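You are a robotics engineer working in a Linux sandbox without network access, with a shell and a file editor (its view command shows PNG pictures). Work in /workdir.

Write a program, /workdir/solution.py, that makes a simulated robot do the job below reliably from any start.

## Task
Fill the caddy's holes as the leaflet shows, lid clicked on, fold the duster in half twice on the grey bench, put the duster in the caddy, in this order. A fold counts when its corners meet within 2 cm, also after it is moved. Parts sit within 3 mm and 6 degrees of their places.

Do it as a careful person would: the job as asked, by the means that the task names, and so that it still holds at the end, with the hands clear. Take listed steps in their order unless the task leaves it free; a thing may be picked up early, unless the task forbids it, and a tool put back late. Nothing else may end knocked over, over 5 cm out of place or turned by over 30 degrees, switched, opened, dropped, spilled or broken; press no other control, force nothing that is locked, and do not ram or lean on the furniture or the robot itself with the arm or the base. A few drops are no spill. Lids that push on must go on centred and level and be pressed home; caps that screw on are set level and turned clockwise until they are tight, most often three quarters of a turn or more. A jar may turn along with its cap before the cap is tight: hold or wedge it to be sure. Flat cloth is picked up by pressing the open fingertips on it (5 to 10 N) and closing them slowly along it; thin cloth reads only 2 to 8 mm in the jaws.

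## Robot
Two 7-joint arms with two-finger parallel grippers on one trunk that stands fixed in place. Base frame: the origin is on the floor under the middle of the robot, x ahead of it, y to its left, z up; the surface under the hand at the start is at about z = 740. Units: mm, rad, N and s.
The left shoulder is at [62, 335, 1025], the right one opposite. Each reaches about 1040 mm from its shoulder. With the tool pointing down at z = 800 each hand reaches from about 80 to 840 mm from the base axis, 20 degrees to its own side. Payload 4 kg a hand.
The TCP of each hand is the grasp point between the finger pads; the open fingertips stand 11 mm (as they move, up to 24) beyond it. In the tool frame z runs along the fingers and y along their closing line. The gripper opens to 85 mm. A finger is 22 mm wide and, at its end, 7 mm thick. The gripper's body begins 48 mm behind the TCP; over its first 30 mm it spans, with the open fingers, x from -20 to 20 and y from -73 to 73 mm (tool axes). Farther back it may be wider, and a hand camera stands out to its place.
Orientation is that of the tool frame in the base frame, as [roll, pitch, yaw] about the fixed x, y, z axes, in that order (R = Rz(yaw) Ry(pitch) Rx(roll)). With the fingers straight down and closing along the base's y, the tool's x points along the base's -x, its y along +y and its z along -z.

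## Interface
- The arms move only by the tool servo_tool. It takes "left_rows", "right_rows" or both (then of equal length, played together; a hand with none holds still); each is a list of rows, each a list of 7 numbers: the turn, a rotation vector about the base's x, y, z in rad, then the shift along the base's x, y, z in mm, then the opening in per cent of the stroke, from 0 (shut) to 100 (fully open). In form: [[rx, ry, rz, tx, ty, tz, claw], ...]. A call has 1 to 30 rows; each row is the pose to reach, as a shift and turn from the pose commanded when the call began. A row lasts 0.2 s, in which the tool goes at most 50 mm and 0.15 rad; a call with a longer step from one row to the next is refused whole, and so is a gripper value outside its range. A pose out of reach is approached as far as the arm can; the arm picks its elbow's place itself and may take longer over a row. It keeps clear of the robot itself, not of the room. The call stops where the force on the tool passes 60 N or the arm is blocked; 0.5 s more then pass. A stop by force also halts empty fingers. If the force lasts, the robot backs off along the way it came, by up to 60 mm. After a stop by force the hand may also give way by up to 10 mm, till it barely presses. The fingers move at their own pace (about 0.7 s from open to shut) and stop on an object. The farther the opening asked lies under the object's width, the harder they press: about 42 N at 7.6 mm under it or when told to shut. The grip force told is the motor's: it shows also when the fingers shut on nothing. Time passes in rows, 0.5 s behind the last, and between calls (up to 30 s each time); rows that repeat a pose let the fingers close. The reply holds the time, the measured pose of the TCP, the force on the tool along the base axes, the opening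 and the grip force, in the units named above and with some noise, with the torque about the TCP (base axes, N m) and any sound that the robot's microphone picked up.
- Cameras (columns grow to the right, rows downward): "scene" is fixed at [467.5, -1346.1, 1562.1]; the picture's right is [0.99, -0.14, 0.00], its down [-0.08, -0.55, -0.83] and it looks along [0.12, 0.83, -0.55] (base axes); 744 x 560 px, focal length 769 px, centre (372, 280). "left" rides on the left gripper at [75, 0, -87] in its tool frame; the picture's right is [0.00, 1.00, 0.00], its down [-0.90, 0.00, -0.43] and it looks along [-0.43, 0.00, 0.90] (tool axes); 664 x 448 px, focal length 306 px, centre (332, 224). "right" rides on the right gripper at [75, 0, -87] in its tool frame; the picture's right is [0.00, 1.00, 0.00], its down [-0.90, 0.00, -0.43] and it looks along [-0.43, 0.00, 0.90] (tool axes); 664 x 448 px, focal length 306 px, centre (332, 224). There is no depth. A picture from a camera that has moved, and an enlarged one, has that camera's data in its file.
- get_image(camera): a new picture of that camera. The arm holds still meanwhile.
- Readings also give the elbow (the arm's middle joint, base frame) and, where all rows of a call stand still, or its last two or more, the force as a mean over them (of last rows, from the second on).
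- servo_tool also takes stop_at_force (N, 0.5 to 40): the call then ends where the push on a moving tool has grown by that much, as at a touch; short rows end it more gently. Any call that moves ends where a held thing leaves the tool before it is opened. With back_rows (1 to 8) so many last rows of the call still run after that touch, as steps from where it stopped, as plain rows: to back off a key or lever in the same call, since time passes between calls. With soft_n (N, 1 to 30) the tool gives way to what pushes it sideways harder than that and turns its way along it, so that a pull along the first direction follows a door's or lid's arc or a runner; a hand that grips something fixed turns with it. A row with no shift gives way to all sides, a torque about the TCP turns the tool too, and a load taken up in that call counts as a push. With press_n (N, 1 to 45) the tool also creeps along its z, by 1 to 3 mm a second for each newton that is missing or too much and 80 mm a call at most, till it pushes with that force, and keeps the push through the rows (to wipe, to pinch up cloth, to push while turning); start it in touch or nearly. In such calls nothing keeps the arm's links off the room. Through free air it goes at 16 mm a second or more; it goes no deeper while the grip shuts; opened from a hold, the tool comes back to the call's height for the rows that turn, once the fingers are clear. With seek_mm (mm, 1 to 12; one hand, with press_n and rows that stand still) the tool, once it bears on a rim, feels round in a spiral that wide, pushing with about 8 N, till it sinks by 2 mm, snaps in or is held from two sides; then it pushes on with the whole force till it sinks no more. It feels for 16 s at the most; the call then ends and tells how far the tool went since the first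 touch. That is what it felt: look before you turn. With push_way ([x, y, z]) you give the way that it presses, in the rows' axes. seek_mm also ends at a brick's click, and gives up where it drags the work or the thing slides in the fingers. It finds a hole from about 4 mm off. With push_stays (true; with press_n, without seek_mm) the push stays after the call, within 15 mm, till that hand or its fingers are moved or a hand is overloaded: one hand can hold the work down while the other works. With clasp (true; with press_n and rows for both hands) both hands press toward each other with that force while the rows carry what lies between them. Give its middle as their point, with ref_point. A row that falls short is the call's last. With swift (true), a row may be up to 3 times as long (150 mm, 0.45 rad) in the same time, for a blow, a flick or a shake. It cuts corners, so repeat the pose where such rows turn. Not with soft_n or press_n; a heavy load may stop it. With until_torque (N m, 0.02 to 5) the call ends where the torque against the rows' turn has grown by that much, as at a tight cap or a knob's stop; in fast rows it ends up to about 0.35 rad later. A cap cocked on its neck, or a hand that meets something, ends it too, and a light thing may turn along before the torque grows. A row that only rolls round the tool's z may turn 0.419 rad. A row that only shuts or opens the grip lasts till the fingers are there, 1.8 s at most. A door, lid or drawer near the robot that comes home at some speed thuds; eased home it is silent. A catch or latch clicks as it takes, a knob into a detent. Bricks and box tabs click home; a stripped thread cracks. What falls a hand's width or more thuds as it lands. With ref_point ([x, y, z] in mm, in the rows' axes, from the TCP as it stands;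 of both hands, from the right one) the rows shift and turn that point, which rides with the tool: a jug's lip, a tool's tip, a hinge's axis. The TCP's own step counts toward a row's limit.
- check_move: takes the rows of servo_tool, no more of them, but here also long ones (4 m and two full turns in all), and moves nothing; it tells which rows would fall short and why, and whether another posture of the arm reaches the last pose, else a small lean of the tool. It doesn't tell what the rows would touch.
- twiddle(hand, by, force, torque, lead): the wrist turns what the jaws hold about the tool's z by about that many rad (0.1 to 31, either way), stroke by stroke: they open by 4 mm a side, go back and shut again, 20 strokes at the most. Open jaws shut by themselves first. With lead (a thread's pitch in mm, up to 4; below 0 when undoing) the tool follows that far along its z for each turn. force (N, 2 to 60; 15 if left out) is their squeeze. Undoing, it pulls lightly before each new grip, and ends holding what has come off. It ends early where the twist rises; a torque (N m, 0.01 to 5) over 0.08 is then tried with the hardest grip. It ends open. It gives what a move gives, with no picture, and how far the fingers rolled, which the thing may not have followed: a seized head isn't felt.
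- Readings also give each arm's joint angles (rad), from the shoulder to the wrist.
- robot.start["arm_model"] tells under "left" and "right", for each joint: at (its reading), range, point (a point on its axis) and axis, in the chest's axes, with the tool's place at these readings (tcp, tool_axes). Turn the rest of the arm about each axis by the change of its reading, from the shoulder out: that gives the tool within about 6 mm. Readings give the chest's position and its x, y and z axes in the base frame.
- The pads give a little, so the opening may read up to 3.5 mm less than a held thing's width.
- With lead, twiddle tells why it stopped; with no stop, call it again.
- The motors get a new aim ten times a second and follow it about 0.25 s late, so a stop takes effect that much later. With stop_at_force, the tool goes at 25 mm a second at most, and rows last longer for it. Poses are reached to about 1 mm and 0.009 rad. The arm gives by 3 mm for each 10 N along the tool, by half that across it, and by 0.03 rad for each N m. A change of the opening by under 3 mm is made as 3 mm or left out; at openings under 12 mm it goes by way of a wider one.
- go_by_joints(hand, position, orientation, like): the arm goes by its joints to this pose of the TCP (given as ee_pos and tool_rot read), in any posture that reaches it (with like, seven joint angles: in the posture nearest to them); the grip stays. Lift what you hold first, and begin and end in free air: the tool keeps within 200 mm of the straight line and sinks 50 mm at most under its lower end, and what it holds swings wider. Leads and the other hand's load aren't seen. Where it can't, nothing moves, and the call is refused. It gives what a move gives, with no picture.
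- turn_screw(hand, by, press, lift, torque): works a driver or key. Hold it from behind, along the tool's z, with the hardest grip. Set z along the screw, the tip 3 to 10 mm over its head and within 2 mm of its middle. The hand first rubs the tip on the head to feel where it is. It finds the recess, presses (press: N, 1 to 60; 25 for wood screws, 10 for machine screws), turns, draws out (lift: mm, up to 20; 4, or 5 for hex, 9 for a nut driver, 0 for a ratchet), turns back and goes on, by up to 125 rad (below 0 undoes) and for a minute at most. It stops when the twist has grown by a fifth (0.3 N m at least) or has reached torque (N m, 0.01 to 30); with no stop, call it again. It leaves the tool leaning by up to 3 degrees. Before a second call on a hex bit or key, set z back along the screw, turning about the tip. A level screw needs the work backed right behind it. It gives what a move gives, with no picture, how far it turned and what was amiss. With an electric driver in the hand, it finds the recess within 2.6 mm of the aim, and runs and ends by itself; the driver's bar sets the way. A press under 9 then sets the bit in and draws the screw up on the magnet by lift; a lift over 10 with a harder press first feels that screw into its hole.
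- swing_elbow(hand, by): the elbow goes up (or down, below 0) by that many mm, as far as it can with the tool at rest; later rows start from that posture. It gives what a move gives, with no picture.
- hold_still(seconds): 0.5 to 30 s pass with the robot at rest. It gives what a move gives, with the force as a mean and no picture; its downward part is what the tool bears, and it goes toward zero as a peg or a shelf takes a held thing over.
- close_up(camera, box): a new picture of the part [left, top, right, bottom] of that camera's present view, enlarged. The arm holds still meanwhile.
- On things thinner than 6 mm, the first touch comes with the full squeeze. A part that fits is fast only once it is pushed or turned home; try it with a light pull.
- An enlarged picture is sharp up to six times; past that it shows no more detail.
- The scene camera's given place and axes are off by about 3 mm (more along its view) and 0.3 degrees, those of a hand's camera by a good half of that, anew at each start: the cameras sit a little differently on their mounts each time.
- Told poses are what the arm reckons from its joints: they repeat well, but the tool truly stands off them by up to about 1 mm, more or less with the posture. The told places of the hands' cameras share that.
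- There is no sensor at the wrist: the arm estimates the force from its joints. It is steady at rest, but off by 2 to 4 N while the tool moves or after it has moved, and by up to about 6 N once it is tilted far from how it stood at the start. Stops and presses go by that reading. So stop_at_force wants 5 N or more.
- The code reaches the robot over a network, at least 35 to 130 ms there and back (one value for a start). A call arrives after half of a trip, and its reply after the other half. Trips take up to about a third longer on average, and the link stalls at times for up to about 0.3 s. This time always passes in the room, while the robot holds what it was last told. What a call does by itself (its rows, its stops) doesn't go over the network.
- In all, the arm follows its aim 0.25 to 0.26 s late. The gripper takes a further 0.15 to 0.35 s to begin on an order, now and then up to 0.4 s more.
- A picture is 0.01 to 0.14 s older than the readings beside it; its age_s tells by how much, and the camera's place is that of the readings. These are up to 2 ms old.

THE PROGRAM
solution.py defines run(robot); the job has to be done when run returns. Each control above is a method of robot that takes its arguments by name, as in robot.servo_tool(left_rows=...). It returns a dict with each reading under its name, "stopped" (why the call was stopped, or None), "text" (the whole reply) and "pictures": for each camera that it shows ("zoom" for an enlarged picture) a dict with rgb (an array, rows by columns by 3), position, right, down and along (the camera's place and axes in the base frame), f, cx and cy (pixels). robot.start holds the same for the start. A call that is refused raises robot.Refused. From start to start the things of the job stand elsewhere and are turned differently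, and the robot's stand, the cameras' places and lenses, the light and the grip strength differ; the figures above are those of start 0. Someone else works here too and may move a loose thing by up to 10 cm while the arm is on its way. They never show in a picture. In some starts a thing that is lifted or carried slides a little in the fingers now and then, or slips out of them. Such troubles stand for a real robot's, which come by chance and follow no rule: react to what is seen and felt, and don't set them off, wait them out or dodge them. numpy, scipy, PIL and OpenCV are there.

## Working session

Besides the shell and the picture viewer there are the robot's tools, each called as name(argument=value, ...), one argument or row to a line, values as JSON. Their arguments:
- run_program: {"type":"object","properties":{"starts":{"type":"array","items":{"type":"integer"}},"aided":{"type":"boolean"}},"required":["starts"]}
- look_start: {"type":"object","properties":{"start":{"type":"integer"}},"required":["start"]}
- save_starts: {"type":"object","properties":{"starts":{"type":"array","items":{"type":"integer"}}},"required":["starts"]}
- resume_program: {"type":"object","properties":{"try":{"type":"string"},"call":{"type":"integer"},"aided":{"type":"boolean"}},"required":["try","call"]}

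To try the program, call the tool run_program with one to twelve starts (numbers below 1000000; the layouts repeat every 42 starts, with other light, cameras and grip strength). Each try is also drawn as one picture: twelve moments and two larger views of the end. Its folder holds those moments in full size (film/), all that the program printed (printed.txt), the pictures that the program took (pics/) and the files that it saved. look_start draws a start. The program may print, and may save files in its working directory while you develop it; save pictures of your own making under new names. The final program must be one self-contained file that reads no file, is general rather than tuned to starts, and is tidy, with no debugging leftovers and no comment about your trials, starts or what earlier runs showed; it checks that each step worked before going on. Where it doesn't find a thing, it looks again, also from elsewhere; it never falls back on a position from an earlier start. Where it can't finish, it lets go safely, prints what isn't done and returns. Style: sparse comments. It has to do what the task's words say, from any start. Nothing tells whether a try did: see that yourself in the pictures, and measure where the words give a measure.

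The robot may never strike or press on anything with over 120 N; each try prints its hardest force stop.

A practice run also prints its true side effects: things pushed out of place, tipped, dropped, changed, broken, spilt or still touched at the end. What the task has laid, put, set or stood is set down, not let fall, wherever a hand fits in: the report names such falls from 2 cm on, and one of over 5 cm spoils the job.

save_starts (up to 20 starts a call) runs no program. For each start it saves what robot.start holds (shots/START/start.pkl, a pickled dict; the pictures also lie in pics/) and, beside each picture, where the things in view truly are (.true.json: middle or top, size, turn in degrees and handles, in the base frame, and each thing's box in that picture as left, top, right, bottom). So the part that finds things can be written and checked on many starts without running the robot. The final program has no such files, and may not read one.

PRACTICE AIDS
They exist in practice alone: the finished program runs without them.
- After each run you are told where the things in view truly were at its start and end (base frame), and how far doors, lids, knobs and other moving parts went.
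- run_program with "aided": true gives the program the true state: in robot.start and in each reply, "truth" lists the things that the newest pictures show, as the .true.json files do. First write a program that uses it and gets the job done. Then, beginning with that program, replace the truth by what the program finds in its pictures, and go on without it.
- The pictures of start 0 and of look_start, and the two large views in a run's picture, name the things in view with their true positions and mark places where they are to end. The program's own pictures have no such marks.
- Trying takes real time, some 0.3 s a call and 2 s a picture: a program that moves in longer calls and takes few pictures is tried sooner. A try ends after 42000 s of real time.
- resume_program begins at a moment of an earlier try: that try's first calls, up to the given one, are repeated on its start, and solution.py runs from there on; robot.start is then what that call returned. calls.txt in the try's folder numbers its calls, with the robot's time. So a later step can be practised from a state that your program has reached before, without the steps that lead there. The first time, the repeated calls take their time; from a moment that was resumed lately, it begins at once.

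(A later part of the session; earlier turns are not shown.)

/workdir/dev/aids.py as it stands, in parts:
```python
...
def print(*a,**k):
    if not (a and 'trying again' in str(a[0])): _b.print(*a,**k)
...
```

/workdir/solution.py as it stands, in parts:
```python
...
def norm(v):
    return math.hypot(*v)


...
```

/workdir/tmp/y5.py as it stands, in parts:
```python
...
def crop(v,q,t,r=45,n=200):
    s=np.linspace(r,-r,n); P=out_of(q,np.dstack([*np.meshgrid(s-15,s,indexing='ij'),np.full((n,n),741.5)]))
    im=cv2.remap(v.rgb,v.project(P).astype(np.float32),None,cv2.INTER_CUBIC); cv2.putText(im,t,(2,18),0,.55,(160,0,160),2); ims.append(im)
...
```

run_program(
  starts=[528,529,530,531,532,533,534,535,536,537,538,539],
  aided=false,
)

```text
start 528: the program ran to its end; ended at 4209 s after 1883 calls; force stops 0; side effects: none; picture: runs/117_start528/film.png
truly, at the start (base frame, mm): wooden caddy middle [606.0, -165.0, 757.0], turned 7.0 degrees; blue polish can middle [503.0, 173.0, 761.0], turned -154.0 degrees; white lime stick middle [637.0, 44.0, 768.0], turned -60.0 degrees; red rouge bar middle [403.0, 431.0, 771.0], turned 58.0 degrees; dabbing brush middle [473.0, 107.0, 781.0], turned -86.0 degrees; can lid middle [541.0, 413.0, 745.0], turned 152.0 degrees; duster middle [673.0, 290.0, 757.0], its own corners [[674.0, 405.0, 741.0], [678.0, 315.0, 741.0], [660.0, 153.0, 741.0], [730.0, 259.0, 768.0]], 23% lying open; grey bench top [725.0, 20.0, 740.0], turned -90.0 degrees; caddy top [601.0, -123.0, 746.0], turned 7.0 degrees
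truly, at the end (base frame, mm): wooden caddy middle [606.0, -165.0, 757.0], turned 7.0 degrees; blue polish can middle [546.0, -286.0, 767.0], turned 123.0 degrees; white lime stick middle [611.0, -278.0, 774.0], turned -83.0 degrees; red rouge bar middle [661.0, -272.0, 777.0], turned -83.0 degrees; dabbing brush middle [708.0, -267.0, 787.0], turned -125.0 degrees; can lid middle [546.0, -286.0, 786.0], turned -162.0 degrees; duster middle [589.0, -142.0, 749.0], its own corners [[526.0, -213.0, 747.0], [535.0, -212.0, 754.0], [522.0, -214.0, 750.0], [524.0, -213.0, 750.0]], 27% lying open; grey bench top [725.0, 20.0, 740.0], turned -90.0 degrees; caddy top [601.0, -123.0, 746.0], turned 7.0 degrees
the lid is not in the jaws; trying again
the load left the fingers; trying again
the open can is not where it was; trying again
the lid did not go into its hole; trying again
the right hand did not reach its place; trying again
the right hand did not reach its place; trying again
the right hand did not reach its place; trying again
the right hand did not reach its place; trying again
the right hand did not reach its place; trying again
the right hand did not reach its place; trying again
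the right hand did not reach its place; trying again
the right hand did not reach its place; trying again
the right hand did not reach its place; trying again
the right hand did not reach its place; trying again
the right hand did not reach its place; trying again
the right hand did not reach its place; trying again
the right hand did not reach its place; trying again
the right hand did not reach its place; trying again
the right hand did not reach its place; trying again
the right hand did not reach its place; trying again
the right hand did not reach its place; trying again
the right hand did not reach its place; trying again
the arms have no room to carry the duster; trying again
the duster's edge did not come into the jaws; trying again

start 529: the program ran to its end; ended at 3389 s after 1515 calls; force stops 0; side effects: none; picture: runs/117_start529/film.png
truly, at the start (base frame, mm): wooden caddy middle [655.0, -485.0, 757.0], turned 136.0 degrees; blue polish can middle [566.0, -110.0, 761.0], turned 46.0 degrees; white lime stick middle [713.0, -191.0, 768.0], turned 63.0 degrees; red rouge bar middle [514.0, 14.0, 771.0], turned 76.0 degrees; dabbing brush middle [473.0, -47.0, 781.0], turned -176.0 degrees; can lid middle [588.0, 99.0, 745.0], turned -58.0 degrees; duster middle [746.0, 137.0, 759.0], its own corners [[777.0, 211.0, 741.0], [755.0, 137.0, 741.0], [721.0, -10.0, 741.0], [651.0, 141.0, 743.0]], 26% lying open; grey bench top [775.0, -180.0, 740.0], turned -90.0 degrees; caddy top [626.0, -515.0, 746.0], turned 136.0 degrees
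truly, at the end (base frame, mm): wooden caddy middle [654.0, -485.0, 757.0], turned 136.0 degrees; blue polish can middle [786.0, -454.0, 767.0], turned 17.0 degrees; white lime stick middle [739.0, -409.0, 774.0], turned 18.0 degrees; red rouge bar middle [702.0, -373.0, 777.0], turned -44.0 degrees; dabbing brush middle [668.0, -340.0, 787.0], turned 110.0 degrees; can lid middle [786.0, -454.0, 786.0], turned -148.0 degrees; duster middle [645.0, -517.0, 748.0], its own corners [[741.0, -510.0, 754.0], [744.0, -520.0, 754.0], [744.0, -518.0, 748.0], [743.0, -517.0, 747.0]], 27% lying open; grey bench top [775.0, -180.0, 740.0], turned -90.0 degrees; caddy top [625.0, -515.0, 746.0], turned 136.0 degrees

start 530: the program ran to its end; ended at 800 s after 392 calls; force stops 0; side effects: none; picture: runs/117_start530/film.png
truly, at the start (base frame, mm): wooden caddy middle [656.0, -497.0, 757.0], turned -2.0 degrees; blue polish can middle [482.0, 422.0, 761.0], turned -179.0 degrees; white lime stick middle [414.0, 66.0, 768.0], turned 133.0 degrees; red rouge bar middle [525.0, 193.0, 771.0], turned -103.0 degrees; dabbing brush middle [629.0, -212.0, 781.0], turned -138.0 degrees; can lid middle [573.0, -86.0, 745.0], turned 132.0 degrees; duster middle [642.0, 245.0, 762.0], its own corners [[668.0, 331.0, 741.0], [650.0, 245.0, 741.0], [655.0, 102.0, 741.0], [587.0, 260.0, 768.0]], 24% lying open; grey bench top [725.0, -130.0, 740.0], turned -90.0 degrees; caddy top [658.0, -455.0, 746.0], turned -2.0 degrees; leaflet middle [858.0, -71.0, 873.0], turned -72.0 degrees
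truly, at the end (base frame, mm): wooden caddy middle [656.0, -498.0, 757.0], turned -2.0 degrees; blue polish can middle [579.0, -609.0, 767.0], turned 37.0 degrees; white lime stick middle [644.0, -611.0, 774.0], turned 86.0 degrees; red rouge bar middle [696.0, -613.0, 777.0], turned -92.0 degrees; dabbing brush middle [742.0, -614.0, 787.0], turned 174.0 degrees; can lid middle [579.0, -609.0, 786.0], turned 99.0 degrees; duster middle [668.0, -476.0, 748.0], its own corners [[744.0, -543.0, 747.0], [744.0, -535.0, 747.0], [745.0, -535.0, 748.0], [736.0, -538.0, 749.0]], 26% lying open; grey bench top [725.0, -130.0, 740.0], turned -90.0 degrees; caddy top [658.0, -456.0, 746.0], turned -2.0 degrees
the load left the fingers; trying again

start 531: the program ran to its end; ended at 914 s after 427 calls; force stops 0; side effects: none; picture: runs/117_start531/film.png
truly, at the start (base frame, mm): wooden caddy middle [567.0, -390.0, 757.0], turned 120.0 degrees; blue polish can middle [581.0, -82.0, 761.0], turned 34.0 degrees; white lime stick middle [455.0, -79.0, 768.0], turned 25.0 degrees; red rouge bar middle [360.0, 333.0, 771.0], turned -145.0 degrees; dabbing brush middle [396.0, -3.0, 781.0], turned 129.0 degrees; can lid middle [407.0, 258.0, 745.0], turned 36.0 degrees; duster middle [563.0, 295.0, 764.0], its own corners [[603.0, 374.0, 741.0], [601.0, 284.0, 741.0], [555.0, 142.0, 748.0], [543.0, 233.0, 773.0]], 25% lying open; grey bench top [675.0, -80.0, 740.0], turned -90.0 degrees; caddy top [531.0, -411.0, 746.0], turned 120.0 degrees; leaflet middle [806.0, 22.0, 873.0], turned -88.0 degrees
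truly, at the end (base frame, mm): wooden caddy middle [567.0, -391.0, 757.0], turned 120.0 degrees; blue polish can middle [702.0, -399.0, 767.0], turned -11.0 degrees; white lime stick middle [669.0, -342.0, 774.0], turned -67.0 degrees; red rouge bar middle [644.0, -297.0, 777.0], turned 30.0 degrees; dabbing brush middle [621.0, -256.0, 787.0], turned 23.0 degrees; can lid middle [702.0, -399.0, 786.0], turned -84.0 degrees; duster middle [534.0, -400.0, 749.0], its own corners [[554.0, -301.0, 748.0], [561.0, -306.0, 749.0], [558.0, -303.0, 747.0], [557.0, -304.0, 748.0]], 26% lying open; grey bench top [675.0, -80.0, 740.0], turned -90.0 degrees; caddy top [531.0, -411.0, 746.0], turned 120.0 degrees
the load left the fingers; trying again

start 532: the program ran to its end; ended at 1127 s after 504 calls; force stops 0; side effects: none; picture: runs/117_start532/film.png
truly, at the start (base frame, mm): wooden caddy middle [608.0, -470.0, 757.0], turned 133.0 degrees; blue polish can middle [506.0, -127.0, 761.0], turned 130.0 degrees; white lime stick middle [482.0, -231.0, 768.0], turned -114.0 degrees; red rouge bar middle [478.0, -10.0, 771.0], turned -105.0 degrees; dabbing brush middle [720.0, -246.0, 781.0], turned -43.0 degrees; can lid middle [480.0, 74.0, 745.0], turned -126.0 degrees; duster middle [709.0, 193.0, 756.0], its own corners [[779.0, 254.0, 741.0], [730.0, 201.0, 741.0], [634.0, 52.0, 741.0], [744.0, 155.0, 757.0]], 24% lying open; grey bench top [725.0, -130.0, 740.0], turned -90.0 degrees; caddy top [578.0, -499.0, 746.0], turned 133.0 degrees
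truly, at the end (base frame, mm): wooden caddy middle [609.0, -470.0, 757.0], turned 133.0 degrees; blue polish can middle [741.0, -446.0, 767.0], turned 69.0 degrees; white lime stick middle [696.0, -398.0, 774.0], turned -174.0 degrees; red rouge bar middle [661.0, -361.0, 777.0], turned 133.0 degrees; dabbing brush middle [628.0, -326.0, 787.0], turned -90.0 degrees; can lid middle [741.0, -446.0, 786.0], turned 157.0 degrees; duster middle [580.0, -489.0, 749.0], its own corners [[582.0, -395.0, 747.0], [584.0, -388.0, 750.0], [580.0, -390.0, 748.0], [582.0, -390.0, 748.0]], 27% lying open; grey bench top [725.0, -130.0, 740.0], turned -90.0 degrees; caddy top [578.0, -499.0, 746.0], turned 133.0 degrees
the duster is not in the jaws; trying again
the duster is not in the jaws; trying again

start 533: the program ran to its end; ended at 754 s after 360 calls; force stops 0; side effects: none; picture: runs/117_start533/film.png
truly, at the start (base frame, mm): wooden caddy middle [512.0, -475.0, 757.0], turned 29.0 degrees; blue polish can middle [410.0, 270.0, 761.0], turned 39.0 degrees; white lime stick middle [367.0, -131.0, 768.0], turned 9.0 degrees; red rouge bar middle [380.0, 129.0, 771.0], turned 127.0 degrees; dabbing brush middle [371.0, -18.0, 781.0], turned 119.0 degrees; can lid middle [441.0, -221.0, 745.0], turned -161.0 degrees; duster middle [606.0, 173.0, 757.0], its own corners [[640.0, 261.0, 741.0], [615.0, 169.0, 741.0], [561.0, 26.0, 741.0], [699.0, 137.0, 741.0]], 23% lying open; grey bench top [625.0, -180.0, 740.0], turned -90.0 degrees; caddy top [492.0, -439.0, 746.0], turned 29.0 degrees
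truly, at the end (base frame, mm): wooden caddy middle [512.0, -475.0, 757.0], turned 29.0 degrees; blue polish can middle [502.0, -610.0, 767.0], turned -38.0 degrees; white lime stick middle [560.0, -578.0, 774.0], turned 7.0 degrees; red rouge bar middle [605.0, -554.0, 777.0], turned 118.0 degrees; dabbing brush middle [645.0, -531.0, 787.0], turned 104.0 degrees; can lid middle [502.0, -610.0, 786.0], turned -147.0 degrees; duster middle [504.0, -445.0, 748.0], its own corners [[601.0, -467.0, 747.0], [601.0, -469.0, 747.0], [603.0, -462.0, 748.0], [595.0, -472.0, 749.0]], 27% lying open; grey bench top [625.0, -180.0, 740.0], turned -90.0 degrees; caddy top [492.0, -439.0, 746.0], turned 29.0 degrees

start 534: the program ran to its end; ended at 841 s after 402 calls; force stops 0; side effects: none; picture: runs/117_start534/film.png
truly, at the start (base frame, mm): wooden caddy middle [592.0, -447.0, 757.0], turned -162.0 degrees; blue polish can middle [618.0, -1.0, 761.0], turned 108.0 degrees; white lime stick middle [565.0, -140.0, 768.0], turned 17.0 degrees; red rouge bar middle [465.0, 362.0, 771.0], turned 79.0 degrees; dabbing brush middle [441.0, -33.0, 781.0], turned -175.0 degrees; can lid middle [502.0, 204.0, 745.0], turned 30.0 degrees; duster middle [689.0, 238.0, 756.0], its own corners [[724.0, 335.0, 741.0], [691.0, 255.0, 741.0], [633.0, 102.0, 741.0], [779.0, 184.0, 741.0]], 24% lying open; grey bench top [725.0, -80.0, 740.0], turned -90.0 degrees; caddy top [604.0, -487.0, 746.0], turned -162.0 degrees
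truly, at the end (base frame, mm): wooden caddy middle [592.0, -447.0, 757.0], turned -162.0 degrees; blue polish can middle [627.0, -317.0, 767.0], turned 51.0 degrees; white lime stick middle [565.0, -338.0, 774.0], turned 19.0 degrees; red rouge bar middle [515.0, -354.0, 777.0], turned 18.0 degrees; dabbing brush middle [472.0, -367.0, 787.0], turned 157.0 degrees; can lid middle [627.0, -317.0, 786.0], turned 7.0 degrees; duster middle [610.0, -477.0, 748.0], its own corners [[653.0, -390.0, 749.0], [653.0, -389.0, 748.0], [652.0, -392.0, 747.0], [654.0, -395.0, 750.0]], 27% lying open; grey bench top [725.0, -80.0, 740.0], turned -90.0 degrees; caddy top [605.0, -487.0, 746.0], turned -162.0 degrees

start 535: the program ran to its end; ended at 789 s after 391 calls; force stops 0; side effects: none; picture: runs/117_start535/film.png
truly, at the start (base frame, mm): wooden caddy middle [543.0, -253.0, 757.0], turned 149.0 degrees; blue polish can middle [403.0, 465.0, 761.0], turned 119.0 degrees; white lime stick middle [424.0, -7.0, 768.0], turned -137.0 degrees; red rouge bar middle [343.0, 193.0, 771.0], turned 42.0 degrees; dabbing brush middle [384.0, 259.0, 781.0], turned 177.0 degrees; can lid middle [344.0, 324.0, 745.0], turned -123.0 degrees; duster middle [596.0, 313.0, 756.0], its own corners [[651.0, 397.0, 741.0], [606.0, 327.0, 741.0], [526.0, 171.0, 741.0], [570.0, 310.0, 788.0]], 26% lying open; grey bench top [625.0, -30.0, 740.0], turned -90.0 degrees; caddy top [522.0, -289.0, 746.0], turned 149.0 degrees
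truly, at the end (base frame, mm): wooden caddy middle [543.0, -253.0, 757.0], turned 149.0 degrees; blue polish can middle [665.0, -194.0, 767.0], turned 38.0 degrees; white lime stick middle [609.0, -160.0, 774.0], turned 142.0 degrees; red rouge bar middle [564.0, -133.0, 777.0], turned -31.0 degrees; dabbing brush middle [523.0, -110.0, 787.0], turned 162.0 degrees; can lid middle [665.0, -194.0, 786.0], turned 115.0 degrees; duster middle [519.0, -281.0, 748.0], its own corners [[486.0, -188.0, 749.0], [496.0, -181.0, 747.0], [493.0, -183.0, 747.0], [495.0, -182.0, 748.0]], 27% lying open; grey bench top [625.0, -30.0, 740.0], turned -90.0 degrees; caddy top [521.0, -289.0, 746.0], turned 149.0 degrees
the duster is not in the jaws; trying again
the duster is not in the jaws; trying again

start 536: the program ran to its end; ended at 977 s after 452 calls; force stops 0; side effects: none; picture: runs/117_start536/film.png
truly, at the start (base frame, mm): wooden caddy middle [521.0, -392.0, 757.0], turned 5.0 degrees; blue polish can middle [595.0, -2.0, 761.0], turned 131.0 degrees; white lime stick middle [425.0, 355.0, 768.0], turned 145.0 degrees; red rouge bar middle [426.0, 190.0, 771.0], turned 83.0 degrees; dabbing brush middle [549.0, -153.0, 781.0], turned 98.0 degrees; can lid middle [429.0, 60.0, 745.0], turned -52.0 degrees; duster middle [551.0, 322.0, 762.0], its own corners [[562.0, 423.0, 741.0], [566.0, 324.0, 741.0], [524.0, 172.0, 741.0], [608.0, 315.0, 741.0]], 21% lying open; grey bench top [625.0, -30.0, 740.0], turned -90.0 degrees; caddy top [517.0, -351.0, 746.0], turned 5.0 degrees
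truly, at the end (base frame, mm): wooden caddy middle [521.0, -393.0, 757.0], turned 5.0 degrees; blue polish can middle [458.0, -512.0, 767.0], turned 60.0 degrees; white lime stick middle [523.0, -506.0, 774.0], turned 105.0 degrees; red rouge bar middle [574.0, -502.0, 777.0], turned 5.0 degrees; dabbing brush middle [621.0, -498.0, 787.0], turned 86.0 degrees; can lid middle [458.0, -512.0, 786.0], turned -94.0 degrees; duster middle [527.0, -360.0, 748.0], its own corners [[597.0, -422.0, 752.0], [605.0, -421.0, 749.0], [607.0, -421.0, 748.0], [604.0, -426.0, 747.0]], 27% lying open; grey bench top [625.0, -30.0, 740.0], turned -90.0 degrees; caddy top [518.0, -351.0, 746.0], turned 5.0 degrees

start 537: the program ran to its end; ended at 759 s after 373 calls; force stops 0; side effects: none; picture: runs/117_start537/film.png
truly, at the start (base frame, mm): wooden caddy middle [681.0, -348.0, 757.0], turned 53.0 degrees; blue polish can middle [727.0, 16.0, 761.0], turned -17.0 degrees; white lime stick middle [579.0, 333.0, 768.0], turned 76.0 degrees; red rouge bar middle [582.0, 438.0, 771.0], turned -30.0 degrees; dabbing brush middle [749.0, -135.0, 781.0], turned -166.0 degrees; can lid middle [528.0, 145.0, 745.0], turned -60.0 degrees; duster middle [735.0, 197.0, 760.0], its own corners [[776.0, 290.0, 741.0], [751.0, 196.0, 741.0], [661.0, 64.0, 741.0], [723.0, 159.0, 767.0]], 23% lying open; grey bench top [825.0, -30.0, 740.0], turned -90.0 degrees; caddy top [647.0, -322.0, 746.0], turned 53.0 degrees
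truly, at the end (base frame, mm): wooden caddy middle [593.0, -349.0, 757.0], turned 82.0 degrees; blue polish can middle [696.0, -437.0, 767.0], turned -40.0 degrees; white lime stick middle [705.0, -371.0, 774.0], turned 100.0 degrees; red rouge bar middle [711.0, -322.0, 777.0], turned -8.0 degrees; dabbing brush middle [717.0, -275.0, 787.0], turned -114.0 degrees; can lid middle [696.0, -437.0, 786.0], turned -64.0 degrees; duster middle [556.0, -345.0, 749.0], its own corners [[635.0, -279.0, 749.0], [630.0, -283.0, 748.0], [634.0, -281.0, 747.0], [627.0, -283.0, 750.0]], 27% lying open; grey bench top [825.0, -30.0, 740.0], turned -90.0 degrees; caddy top [551.0, -343.0, 746.0], turned 82.0 degrees
the bar did not go into its hole; trying again

start 538: the program ran to its end; ended at 1018 s after 469 calls; force stops 0; side effects: none; picture: runs/117_start538/film.png
truly, at the start (base frame, mm): wooden caddy middle [551.0, -511.0, 757.0], turned -141.0 degrees; blue polish can middle [458.0, 25.0, 761.0], turned 166.0 degrees; white lime stick middle [528.0, -170.0, 768.0], turned -1.0 degrees; red rouge bar middle [423.0, 269.0, 771.0], turned -25.0 degrees; dabbing brush middle [503.0, 187.0, 781.0], turned 9.0 degrees; can lid middle [606.0, -126.0, 745.0], turned -18.0 degrees; duster middle [653.0, 225.0, 759.0], its own corners [[682.0, 316.0, 741.0], [656.0, 240.0, 741.0], [590.0, 85.0, 741.0], [691.0, 214.0, 749.0]], 22% lying open; grey bench top [675.0, -130.0, 740.0], turned -90.0 degrees; caddy top [577.0, -544.0, 746.0], turned -141.0 degrees; leaflet middle [806.0, -61.0, 873.0], turned -78.0 degrees
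truly, at the end (base frame, mm): wooden caddy middle [551.0, -512.0, 757.0], turned -141.0 degrees; blue polish can middle [537.0, -378.0, 767.0], turned 115.0 degrees; white lime stick middle [485.0, -420.0, 774.0], turned 24.0 degrees; red rouge bar middle [446.0, -453.0, 777.0], turned -51.0 degrees; dabbing brush middle [410.0, -482.0, 787.0], turned 3.0 degrees; can lid middle [537.0, -378.0, 786.0], turned 6.0 degrees; duster middle [582.0, -538.0, 748.0], its own corners [[586.0, -437.0, 748.0], [581.0, -439.0, 749.0], [592.0, -442.0, 749.0], [586.0, -438.0, 747.0]], 28% lying open; caddy top [578.0, -545.0, 746.0], turned -141.0 degrees

start 539: the program ran to its end; ended at 980 s after 455 calls; force stops 0; side effects: none; picture: runs/117_start539/film.png
truly, at the start (base frame, mm): wooden caddy middle [668.0, -505.0, 757.0], turned -169.0 degrees; blue polish can middle [633.0, -83.0, 761.0], turned 65.0 degrees; white lime stick middle [692.0, -202.0, 768.0], turned -14.0 degrees; red rouge bar middle [559.0, 122.0, 771.0], turned 13.0 degrees; dabbing brush middle [600.0, 239.0, 781.0], turned -31.0 degrees; can lid middle [503.0, 365.0, 745.0], turned -8.0 degrees; duster middle [718.0, 202.0, 757.0], its own corners [[746.0, 292.0, 741.0], [723.0, 217.0, 741.0], [678.0, 51.0, 741.0], [743.0, 188.0, 756.0]], 21% lying open; grey bench top [775.0, -130.0, 740.0], turned -90.0 degrees; caddy top [676.0, -547.0, 746.0], turned -169.0 degrees; leaflet middle [867.0, -53.0, 873.0], turned -99.0 degrees
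truly, at the end (base frame, mm): wooden caddy middle [669.0, -505.0, 757.0], turned -169.0 degrees; blue polish can middle [719.0, -381.0, 767.0], turned 0.0 degrees; white lime stick middle [655.0, -393.0, 774.0], turned -19.0 degrees; red rouge bar middle [606.0, -403.0, 777.0], turned 11.0 degrees; dabbing brush middle [558.0, -411.0, 788.0], turned -33.0 degrees; can lid middle [719.0, -381.0, 786.0], turned -28.0 degrees; duster middle [699.0, -560.0, 749.0], its own corners [[777.0, -616.0, 754.0], [780.0, -613.0, 750.0], [782.0, -617.0, 747.0], [775.0, -609.0, 754.0]], 26% lying open; grey bench top [775.0, -130.0, 740.0], turned -90.0 degrees; caddy top [676.0, -547.0, 746.0], turned -169.0 degrees
```

```bash
cd /workdir && cmp solution.py tmp/solution_117.py && echo same && cat > tmp/j117.py <<'EOF'
import numpy as np, itertools
D={
528:((606,-165,7),[(546,-286),(611,-278),(661,-272),(708,-267)],-83,[[526,-213,747],[535,-212,754],[522,-214,750],[524,-213,750]]),
529:((654,-485,136),[(786,-454),(739,-409),(702,-373),(668,-340)],-44,[[741,-510,754],[744,-520,754],[744,-518,748],[743,-517,747]]),
530:((656,-498,-2),[(579,-609),(644,-611),(696,-613),(742,-614)],-92,[[744,-543,747],[744,-535,747],[745,-535,748],[736,-538,749]]),
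531:((567,-391,120),[(702,-399),(669,-342),(644,-297),(621,-256)],30,[[554,-301,748],[561,-306,749],[558,-303,747],[557,-304,748]]),
532:((609,-470,133),[(741,-446),(696,-398),(661,-361),(628,-326)],133,[[582,-395,747],[584,-388,750],[580,-390,748],[582,-390,748]]),
533:((512,-475,29),[(502,-610),(560,-578),(605,-554),(645,-531)],118,[[601,-467,747],[601,-469,747],[603,-462,748],[595,-472,749]]),
534:((592,-447,-162),[(627,-317),(565,-338),(515,-354),(472,-367)],18,[[653,-390,749],[653,-389,748],[652,-392,747],[654,-395,750]]),
535:((543,-253,149),[(665,-194),(609,-160),(564,-133),(523,-110)],-31,[[486,-188,749],[496,-181,747],[493,-183,747],[495,-182,748]]),
536:((521,-393,5),[(458,-512),(523,-506),(574,-502),(621,-498)],5,[[597,-422,752],[605,-421,749],[607,-421,748],[604,-426,747]]),
537:((593,-349,82),[(696,-437),(705,-371),(711,-322),(717,-275)],-8,[[635,-279,749],[630,-283,748],[634,-281,747],[627,-283,750]]),
538:((551,-512,-141),[(537,-378),(485,-420),(446,-453),(410,-482)],-51,[[586,-437,748],[581,-439,749],[592,-442,749],[586,-438,747]]),
539:((669,-505,-169),[(719,-381),(655,-393),(606,-403),(558,-411)],11,[[777,-616,754],[780,-613,750],[782,-617,747],[775,-609,754]]),
}
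for s,(c,P,b,K) in D.items():
    a=np.radians(c[2]); R=np.array([[np.cos(a),np.sin(a)],[-np.sin(a),np.cos(a)]])
    L=(np.array(P)-c[:2])@R.T; K=np.array(K,float)
    print(s,'gap %.1f'%max(np.linalg.norm(p-q) for p,q in itertools.combinations(K,2)),L.round(0).astype(int).tolist(),'bar turn',(b-c[2]+45)%90-45)
EOF
python3 tmp/j117.py; ls runs/117_start537/film; python3 - <<'EOF'
from PIL import Image
import glob
ims=[Image.open('/workdir/runs/117_start%d/film.png'%s) for s in range(528,540)]
print(ims[0].size)
EOF
```

```text
same
528 gap 13.7 [[-74, -113], [-9, -113], [42, -113], [89, -114]] bar turn 0
529 gap 10.4 [[-73, -114], [-8, -114], [43, -114], [91, -114]] bar turn 0
530 gap 9.6 [[-73, -114], [-8, -113], [44, -114], [90, -113]] bar turn 0
531 gap 8.7 [[-74, -113], [-9, -113], [43, -114], [90, -114]] bar turn 0
532 gap 7.9 [[-72, -113], [-7, -113], [44, -112], [92, -112]] bar turn 0
533 gap 12.8 [[-74, -113], [-8, -113], [43, -114], [89, -113]] bar turn -1
534 gap 6.4 [[-73, -113], [-8, -112], [44, -112], [89, -113]] bar turn 0
535 gap 12.4 [[-74, -113], [-9, -114], [44, -114], [91, -112]] bar turn 0
536 gap 10.8 [[-73, -113], [-8, -113], [43, -113], [90, -113]] bar turn 0
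537 gap 9.0 [[-73, -114], [-6, -114], [43, -113], [91, -112]] bar turn 0
538 gap 11.4 [[-73, -113], [-7, -113], [44, -112], [91, -112]] bar turn 0
539 gap 12.7 [[-73, -112], [-8, -113], [42, -112], [91, -113]] bar turn 0
00_0s.png
01_40s.png
02_64s.png
03_102s.png
04_134s.png
05_186s.png
06_230s.png
07_327s.png
08_407s.png
09_564s.png
10_662s.png
11_759s.png
(1280, 1000)
```

View /workdir/runs/117_start537/film.png

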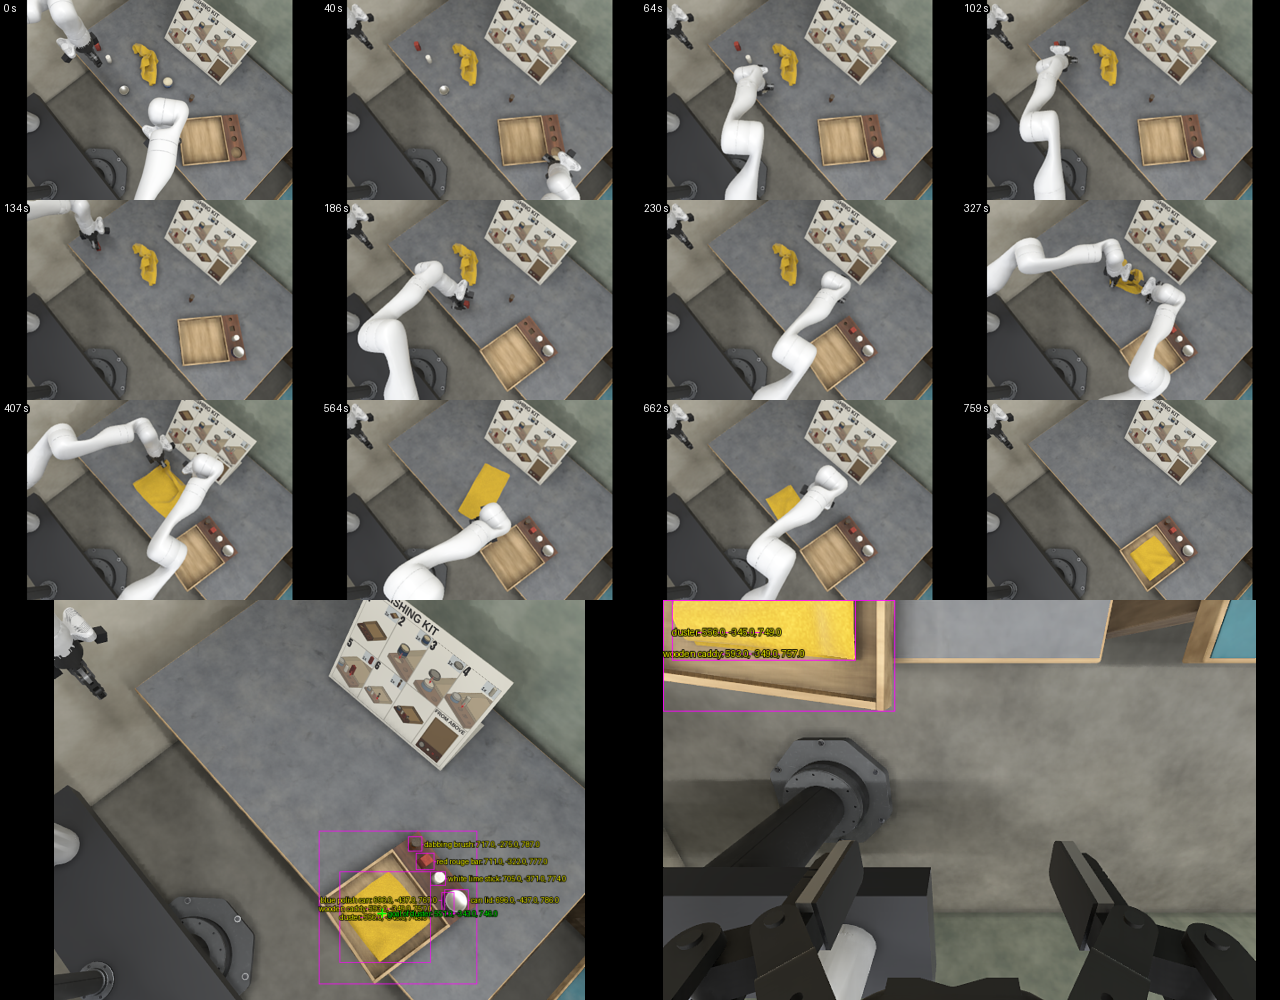

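```bash
cd /workdir && awk '$2>128 && $2<185' runs/117_start537/calls.txt | tr '\n' ';'; echo; ls runs/117_start537/pics | grep png | head -50 | tr '\n' ' '; python3 - <<'EOF'
from PIL import Image, ImageDraw
import glob
S=Image.new('RGB',(1600,1080))
for i,s in enumerate(range(528,540)):
    im=Image.open(sorted(glob.glob('/workdir/runs/117_start%d/film/*.png'%s))[-1]).convert('RGB')
    w,h=im.size; im=im.crop((int(w*.1),0,int(w*.1+h*400/360),h)).resize((400,360)); ImageDraw.Draw(im).text((4,4),str(s),fill='red')
    S.paste(im,(i%4*400,i//4*360))
S.save('/workdir/tmp/ends117.png')
EOF
```

```text
75 130.0 s servo_tool;76 130.8 s servo_tool;77 133.5 s servo_tool;78 134.5 s servo_tool;79 138.3 s servo_tool;80 138.5 s close_up;81 140.7 s servo_tool;82 143.2 s servo_tool;83 145.0 s servo_tool;84 148.8 s servo_tool;85 152.8 s servo_tool;86 152.8 s close_up;87 153.9 s servo_tool;88 156.3 s servo_tool;89 157.1 s servo_tool;90 160.2 s servo_tool;91 161.4 s servo_tool;92 166.8 s servo_tool;93 166.8 s close_up;94 168.1 s servo_tool;95 168.2 s close_up;96 169.5 s servo_tool;97 172.2 s servo_tool;98 172.9 s servo_tool;99 174.3 s servo_tool;100 175.5 s servo_tool;101 176.3 s servo_tool;102 182.1 s servo_tool;103 182.1 s close_up;104 184.3 s servo_tool;
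000_left.png 000_right.png 000_scene.png 003_left.png 004_right.png 005_scene.png 006_zoom.png 007_zoom.png 009_left.png 012_right.png 016_zoom.png 024_zoom.png 025_zoom.png 035_zoom.png 037_zoom.png 046_zoom.png 047_zoom.png 065_zoom.png 068_zoom.png 077_zoom.png 078_zoom.png 087_zoom.png 091_zoom.png 099_zoom.png 107_zoom.png 116_zoom.png 118_zoom.png 127_zoom.png 132_zoom.png 134_right.png 136_zoom.png 145_zoom.png 146_zoom.png 155_zoom.png 157_zoom.png 165_zoom.png 166_zoom.png 175_zoom.png 177_right.png 178_zoom.png 179_zoom.png 180_zoom.png 181_zoom.png 185_left.png 186_right.png 187_zoom.png 188_zoom.png 213_left.png 235_right.png 259_right.png 
```

View /workdir/tmp/ends117.png

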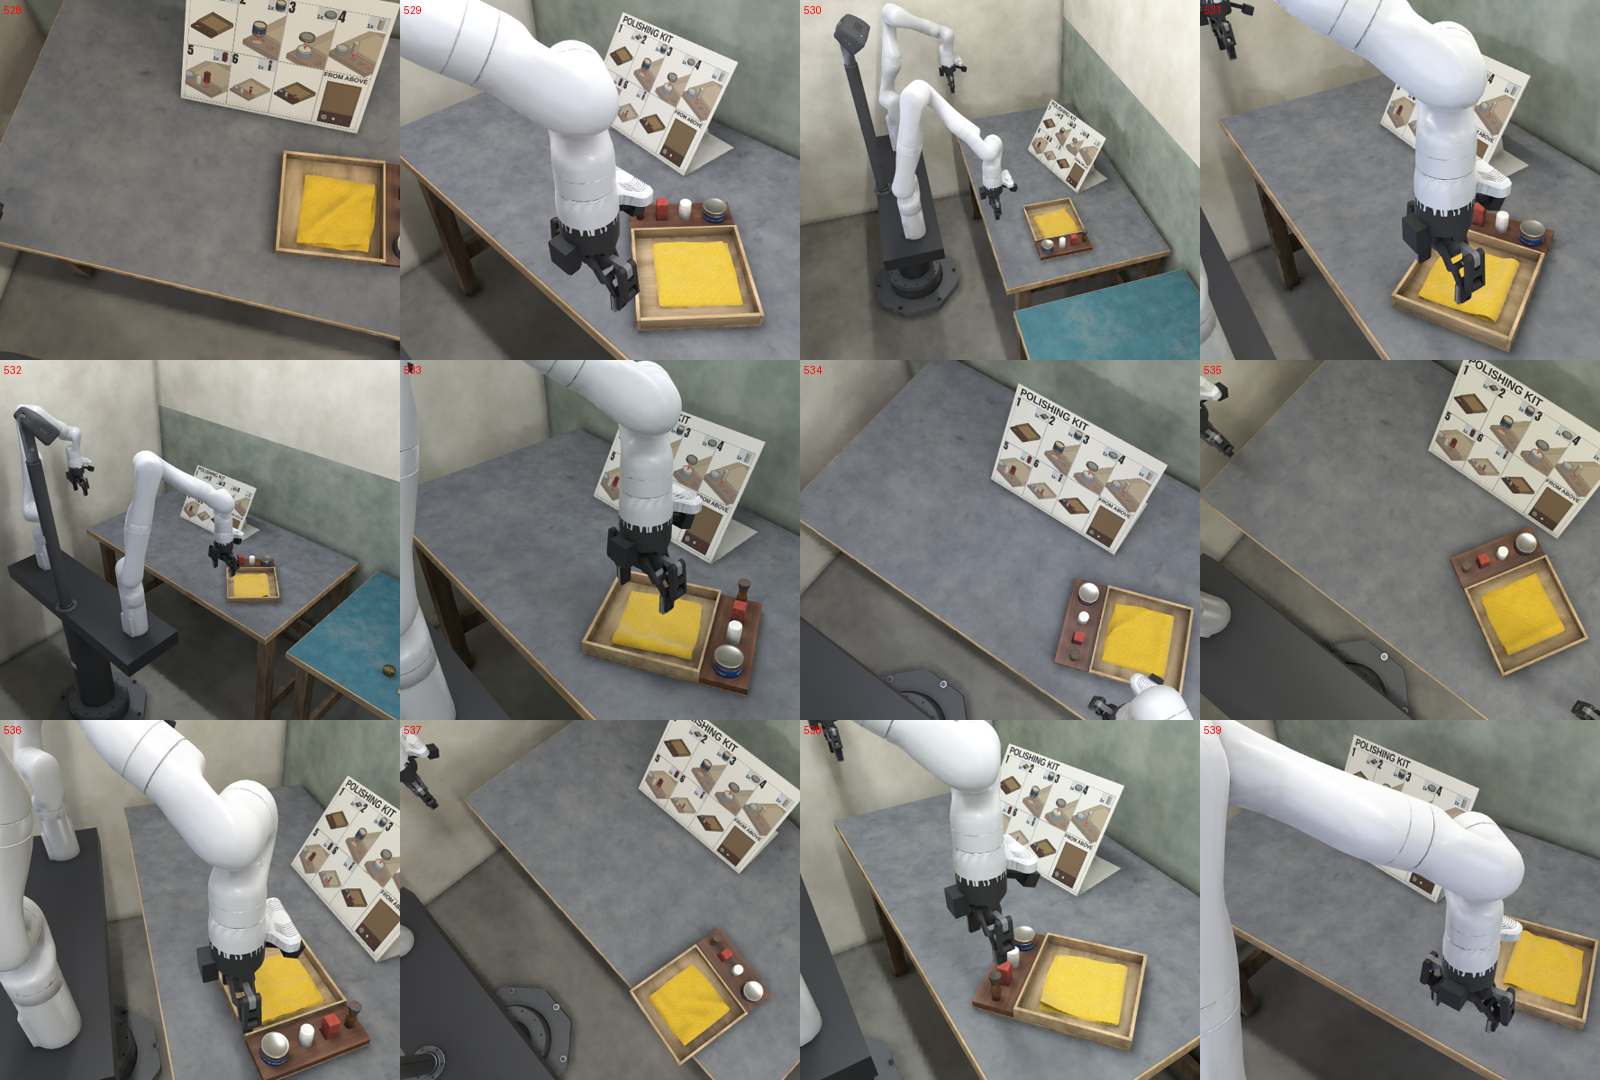

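```bash
cd /workdir && cmp solution.py tmp/solution_117.py && echo same; grep -n 'close_up\|get_image' runs/117_start537/calls.txt | sed -n 14,30p | cut -d: -f2 | tr '\n' ';'; python3 - <<'EOF'
from PIL import Image, ImageDraw
import json
N=['078_zoom','087_zoom','091_zoom','099_zoom','107_zoom','116_zoom','118_zoom','127_zoom','132_zoom','134_right','136_zoom','145_zoom']
S=Image.new('RGB',(1600,900))
for i,n in enumerate(N):
    im=Image.open('/workdir/runs/117_start537/pics/%s.png'%n).convert('RGB'); im.thumbnail((400,300)); ImageDraw.Draw(im).text((4,4),n,fill='red')
    S.paste(im,(i%4*400,i//4*300))
S.save('/workdir/tmp/bar537.png')
EOF
```

```text
same
37 69.4 s close_up;52 89.9 s close_up;54 95.6 s close_up;61 109.8 s close_up;62 110.0 s close_up;70 121.1 s close_up;73 126.7 s close_up;80 138.5 s close_up;86 152.8 s close_up;93 166.8 s close_up;95 168.2 s close_up;103 182.1 s close_up;107 188.3 s close_up;109 191.5 s get_image;111 195.8 s close_up;118 207.3 s close_up;119 207.5 s close_up;
```

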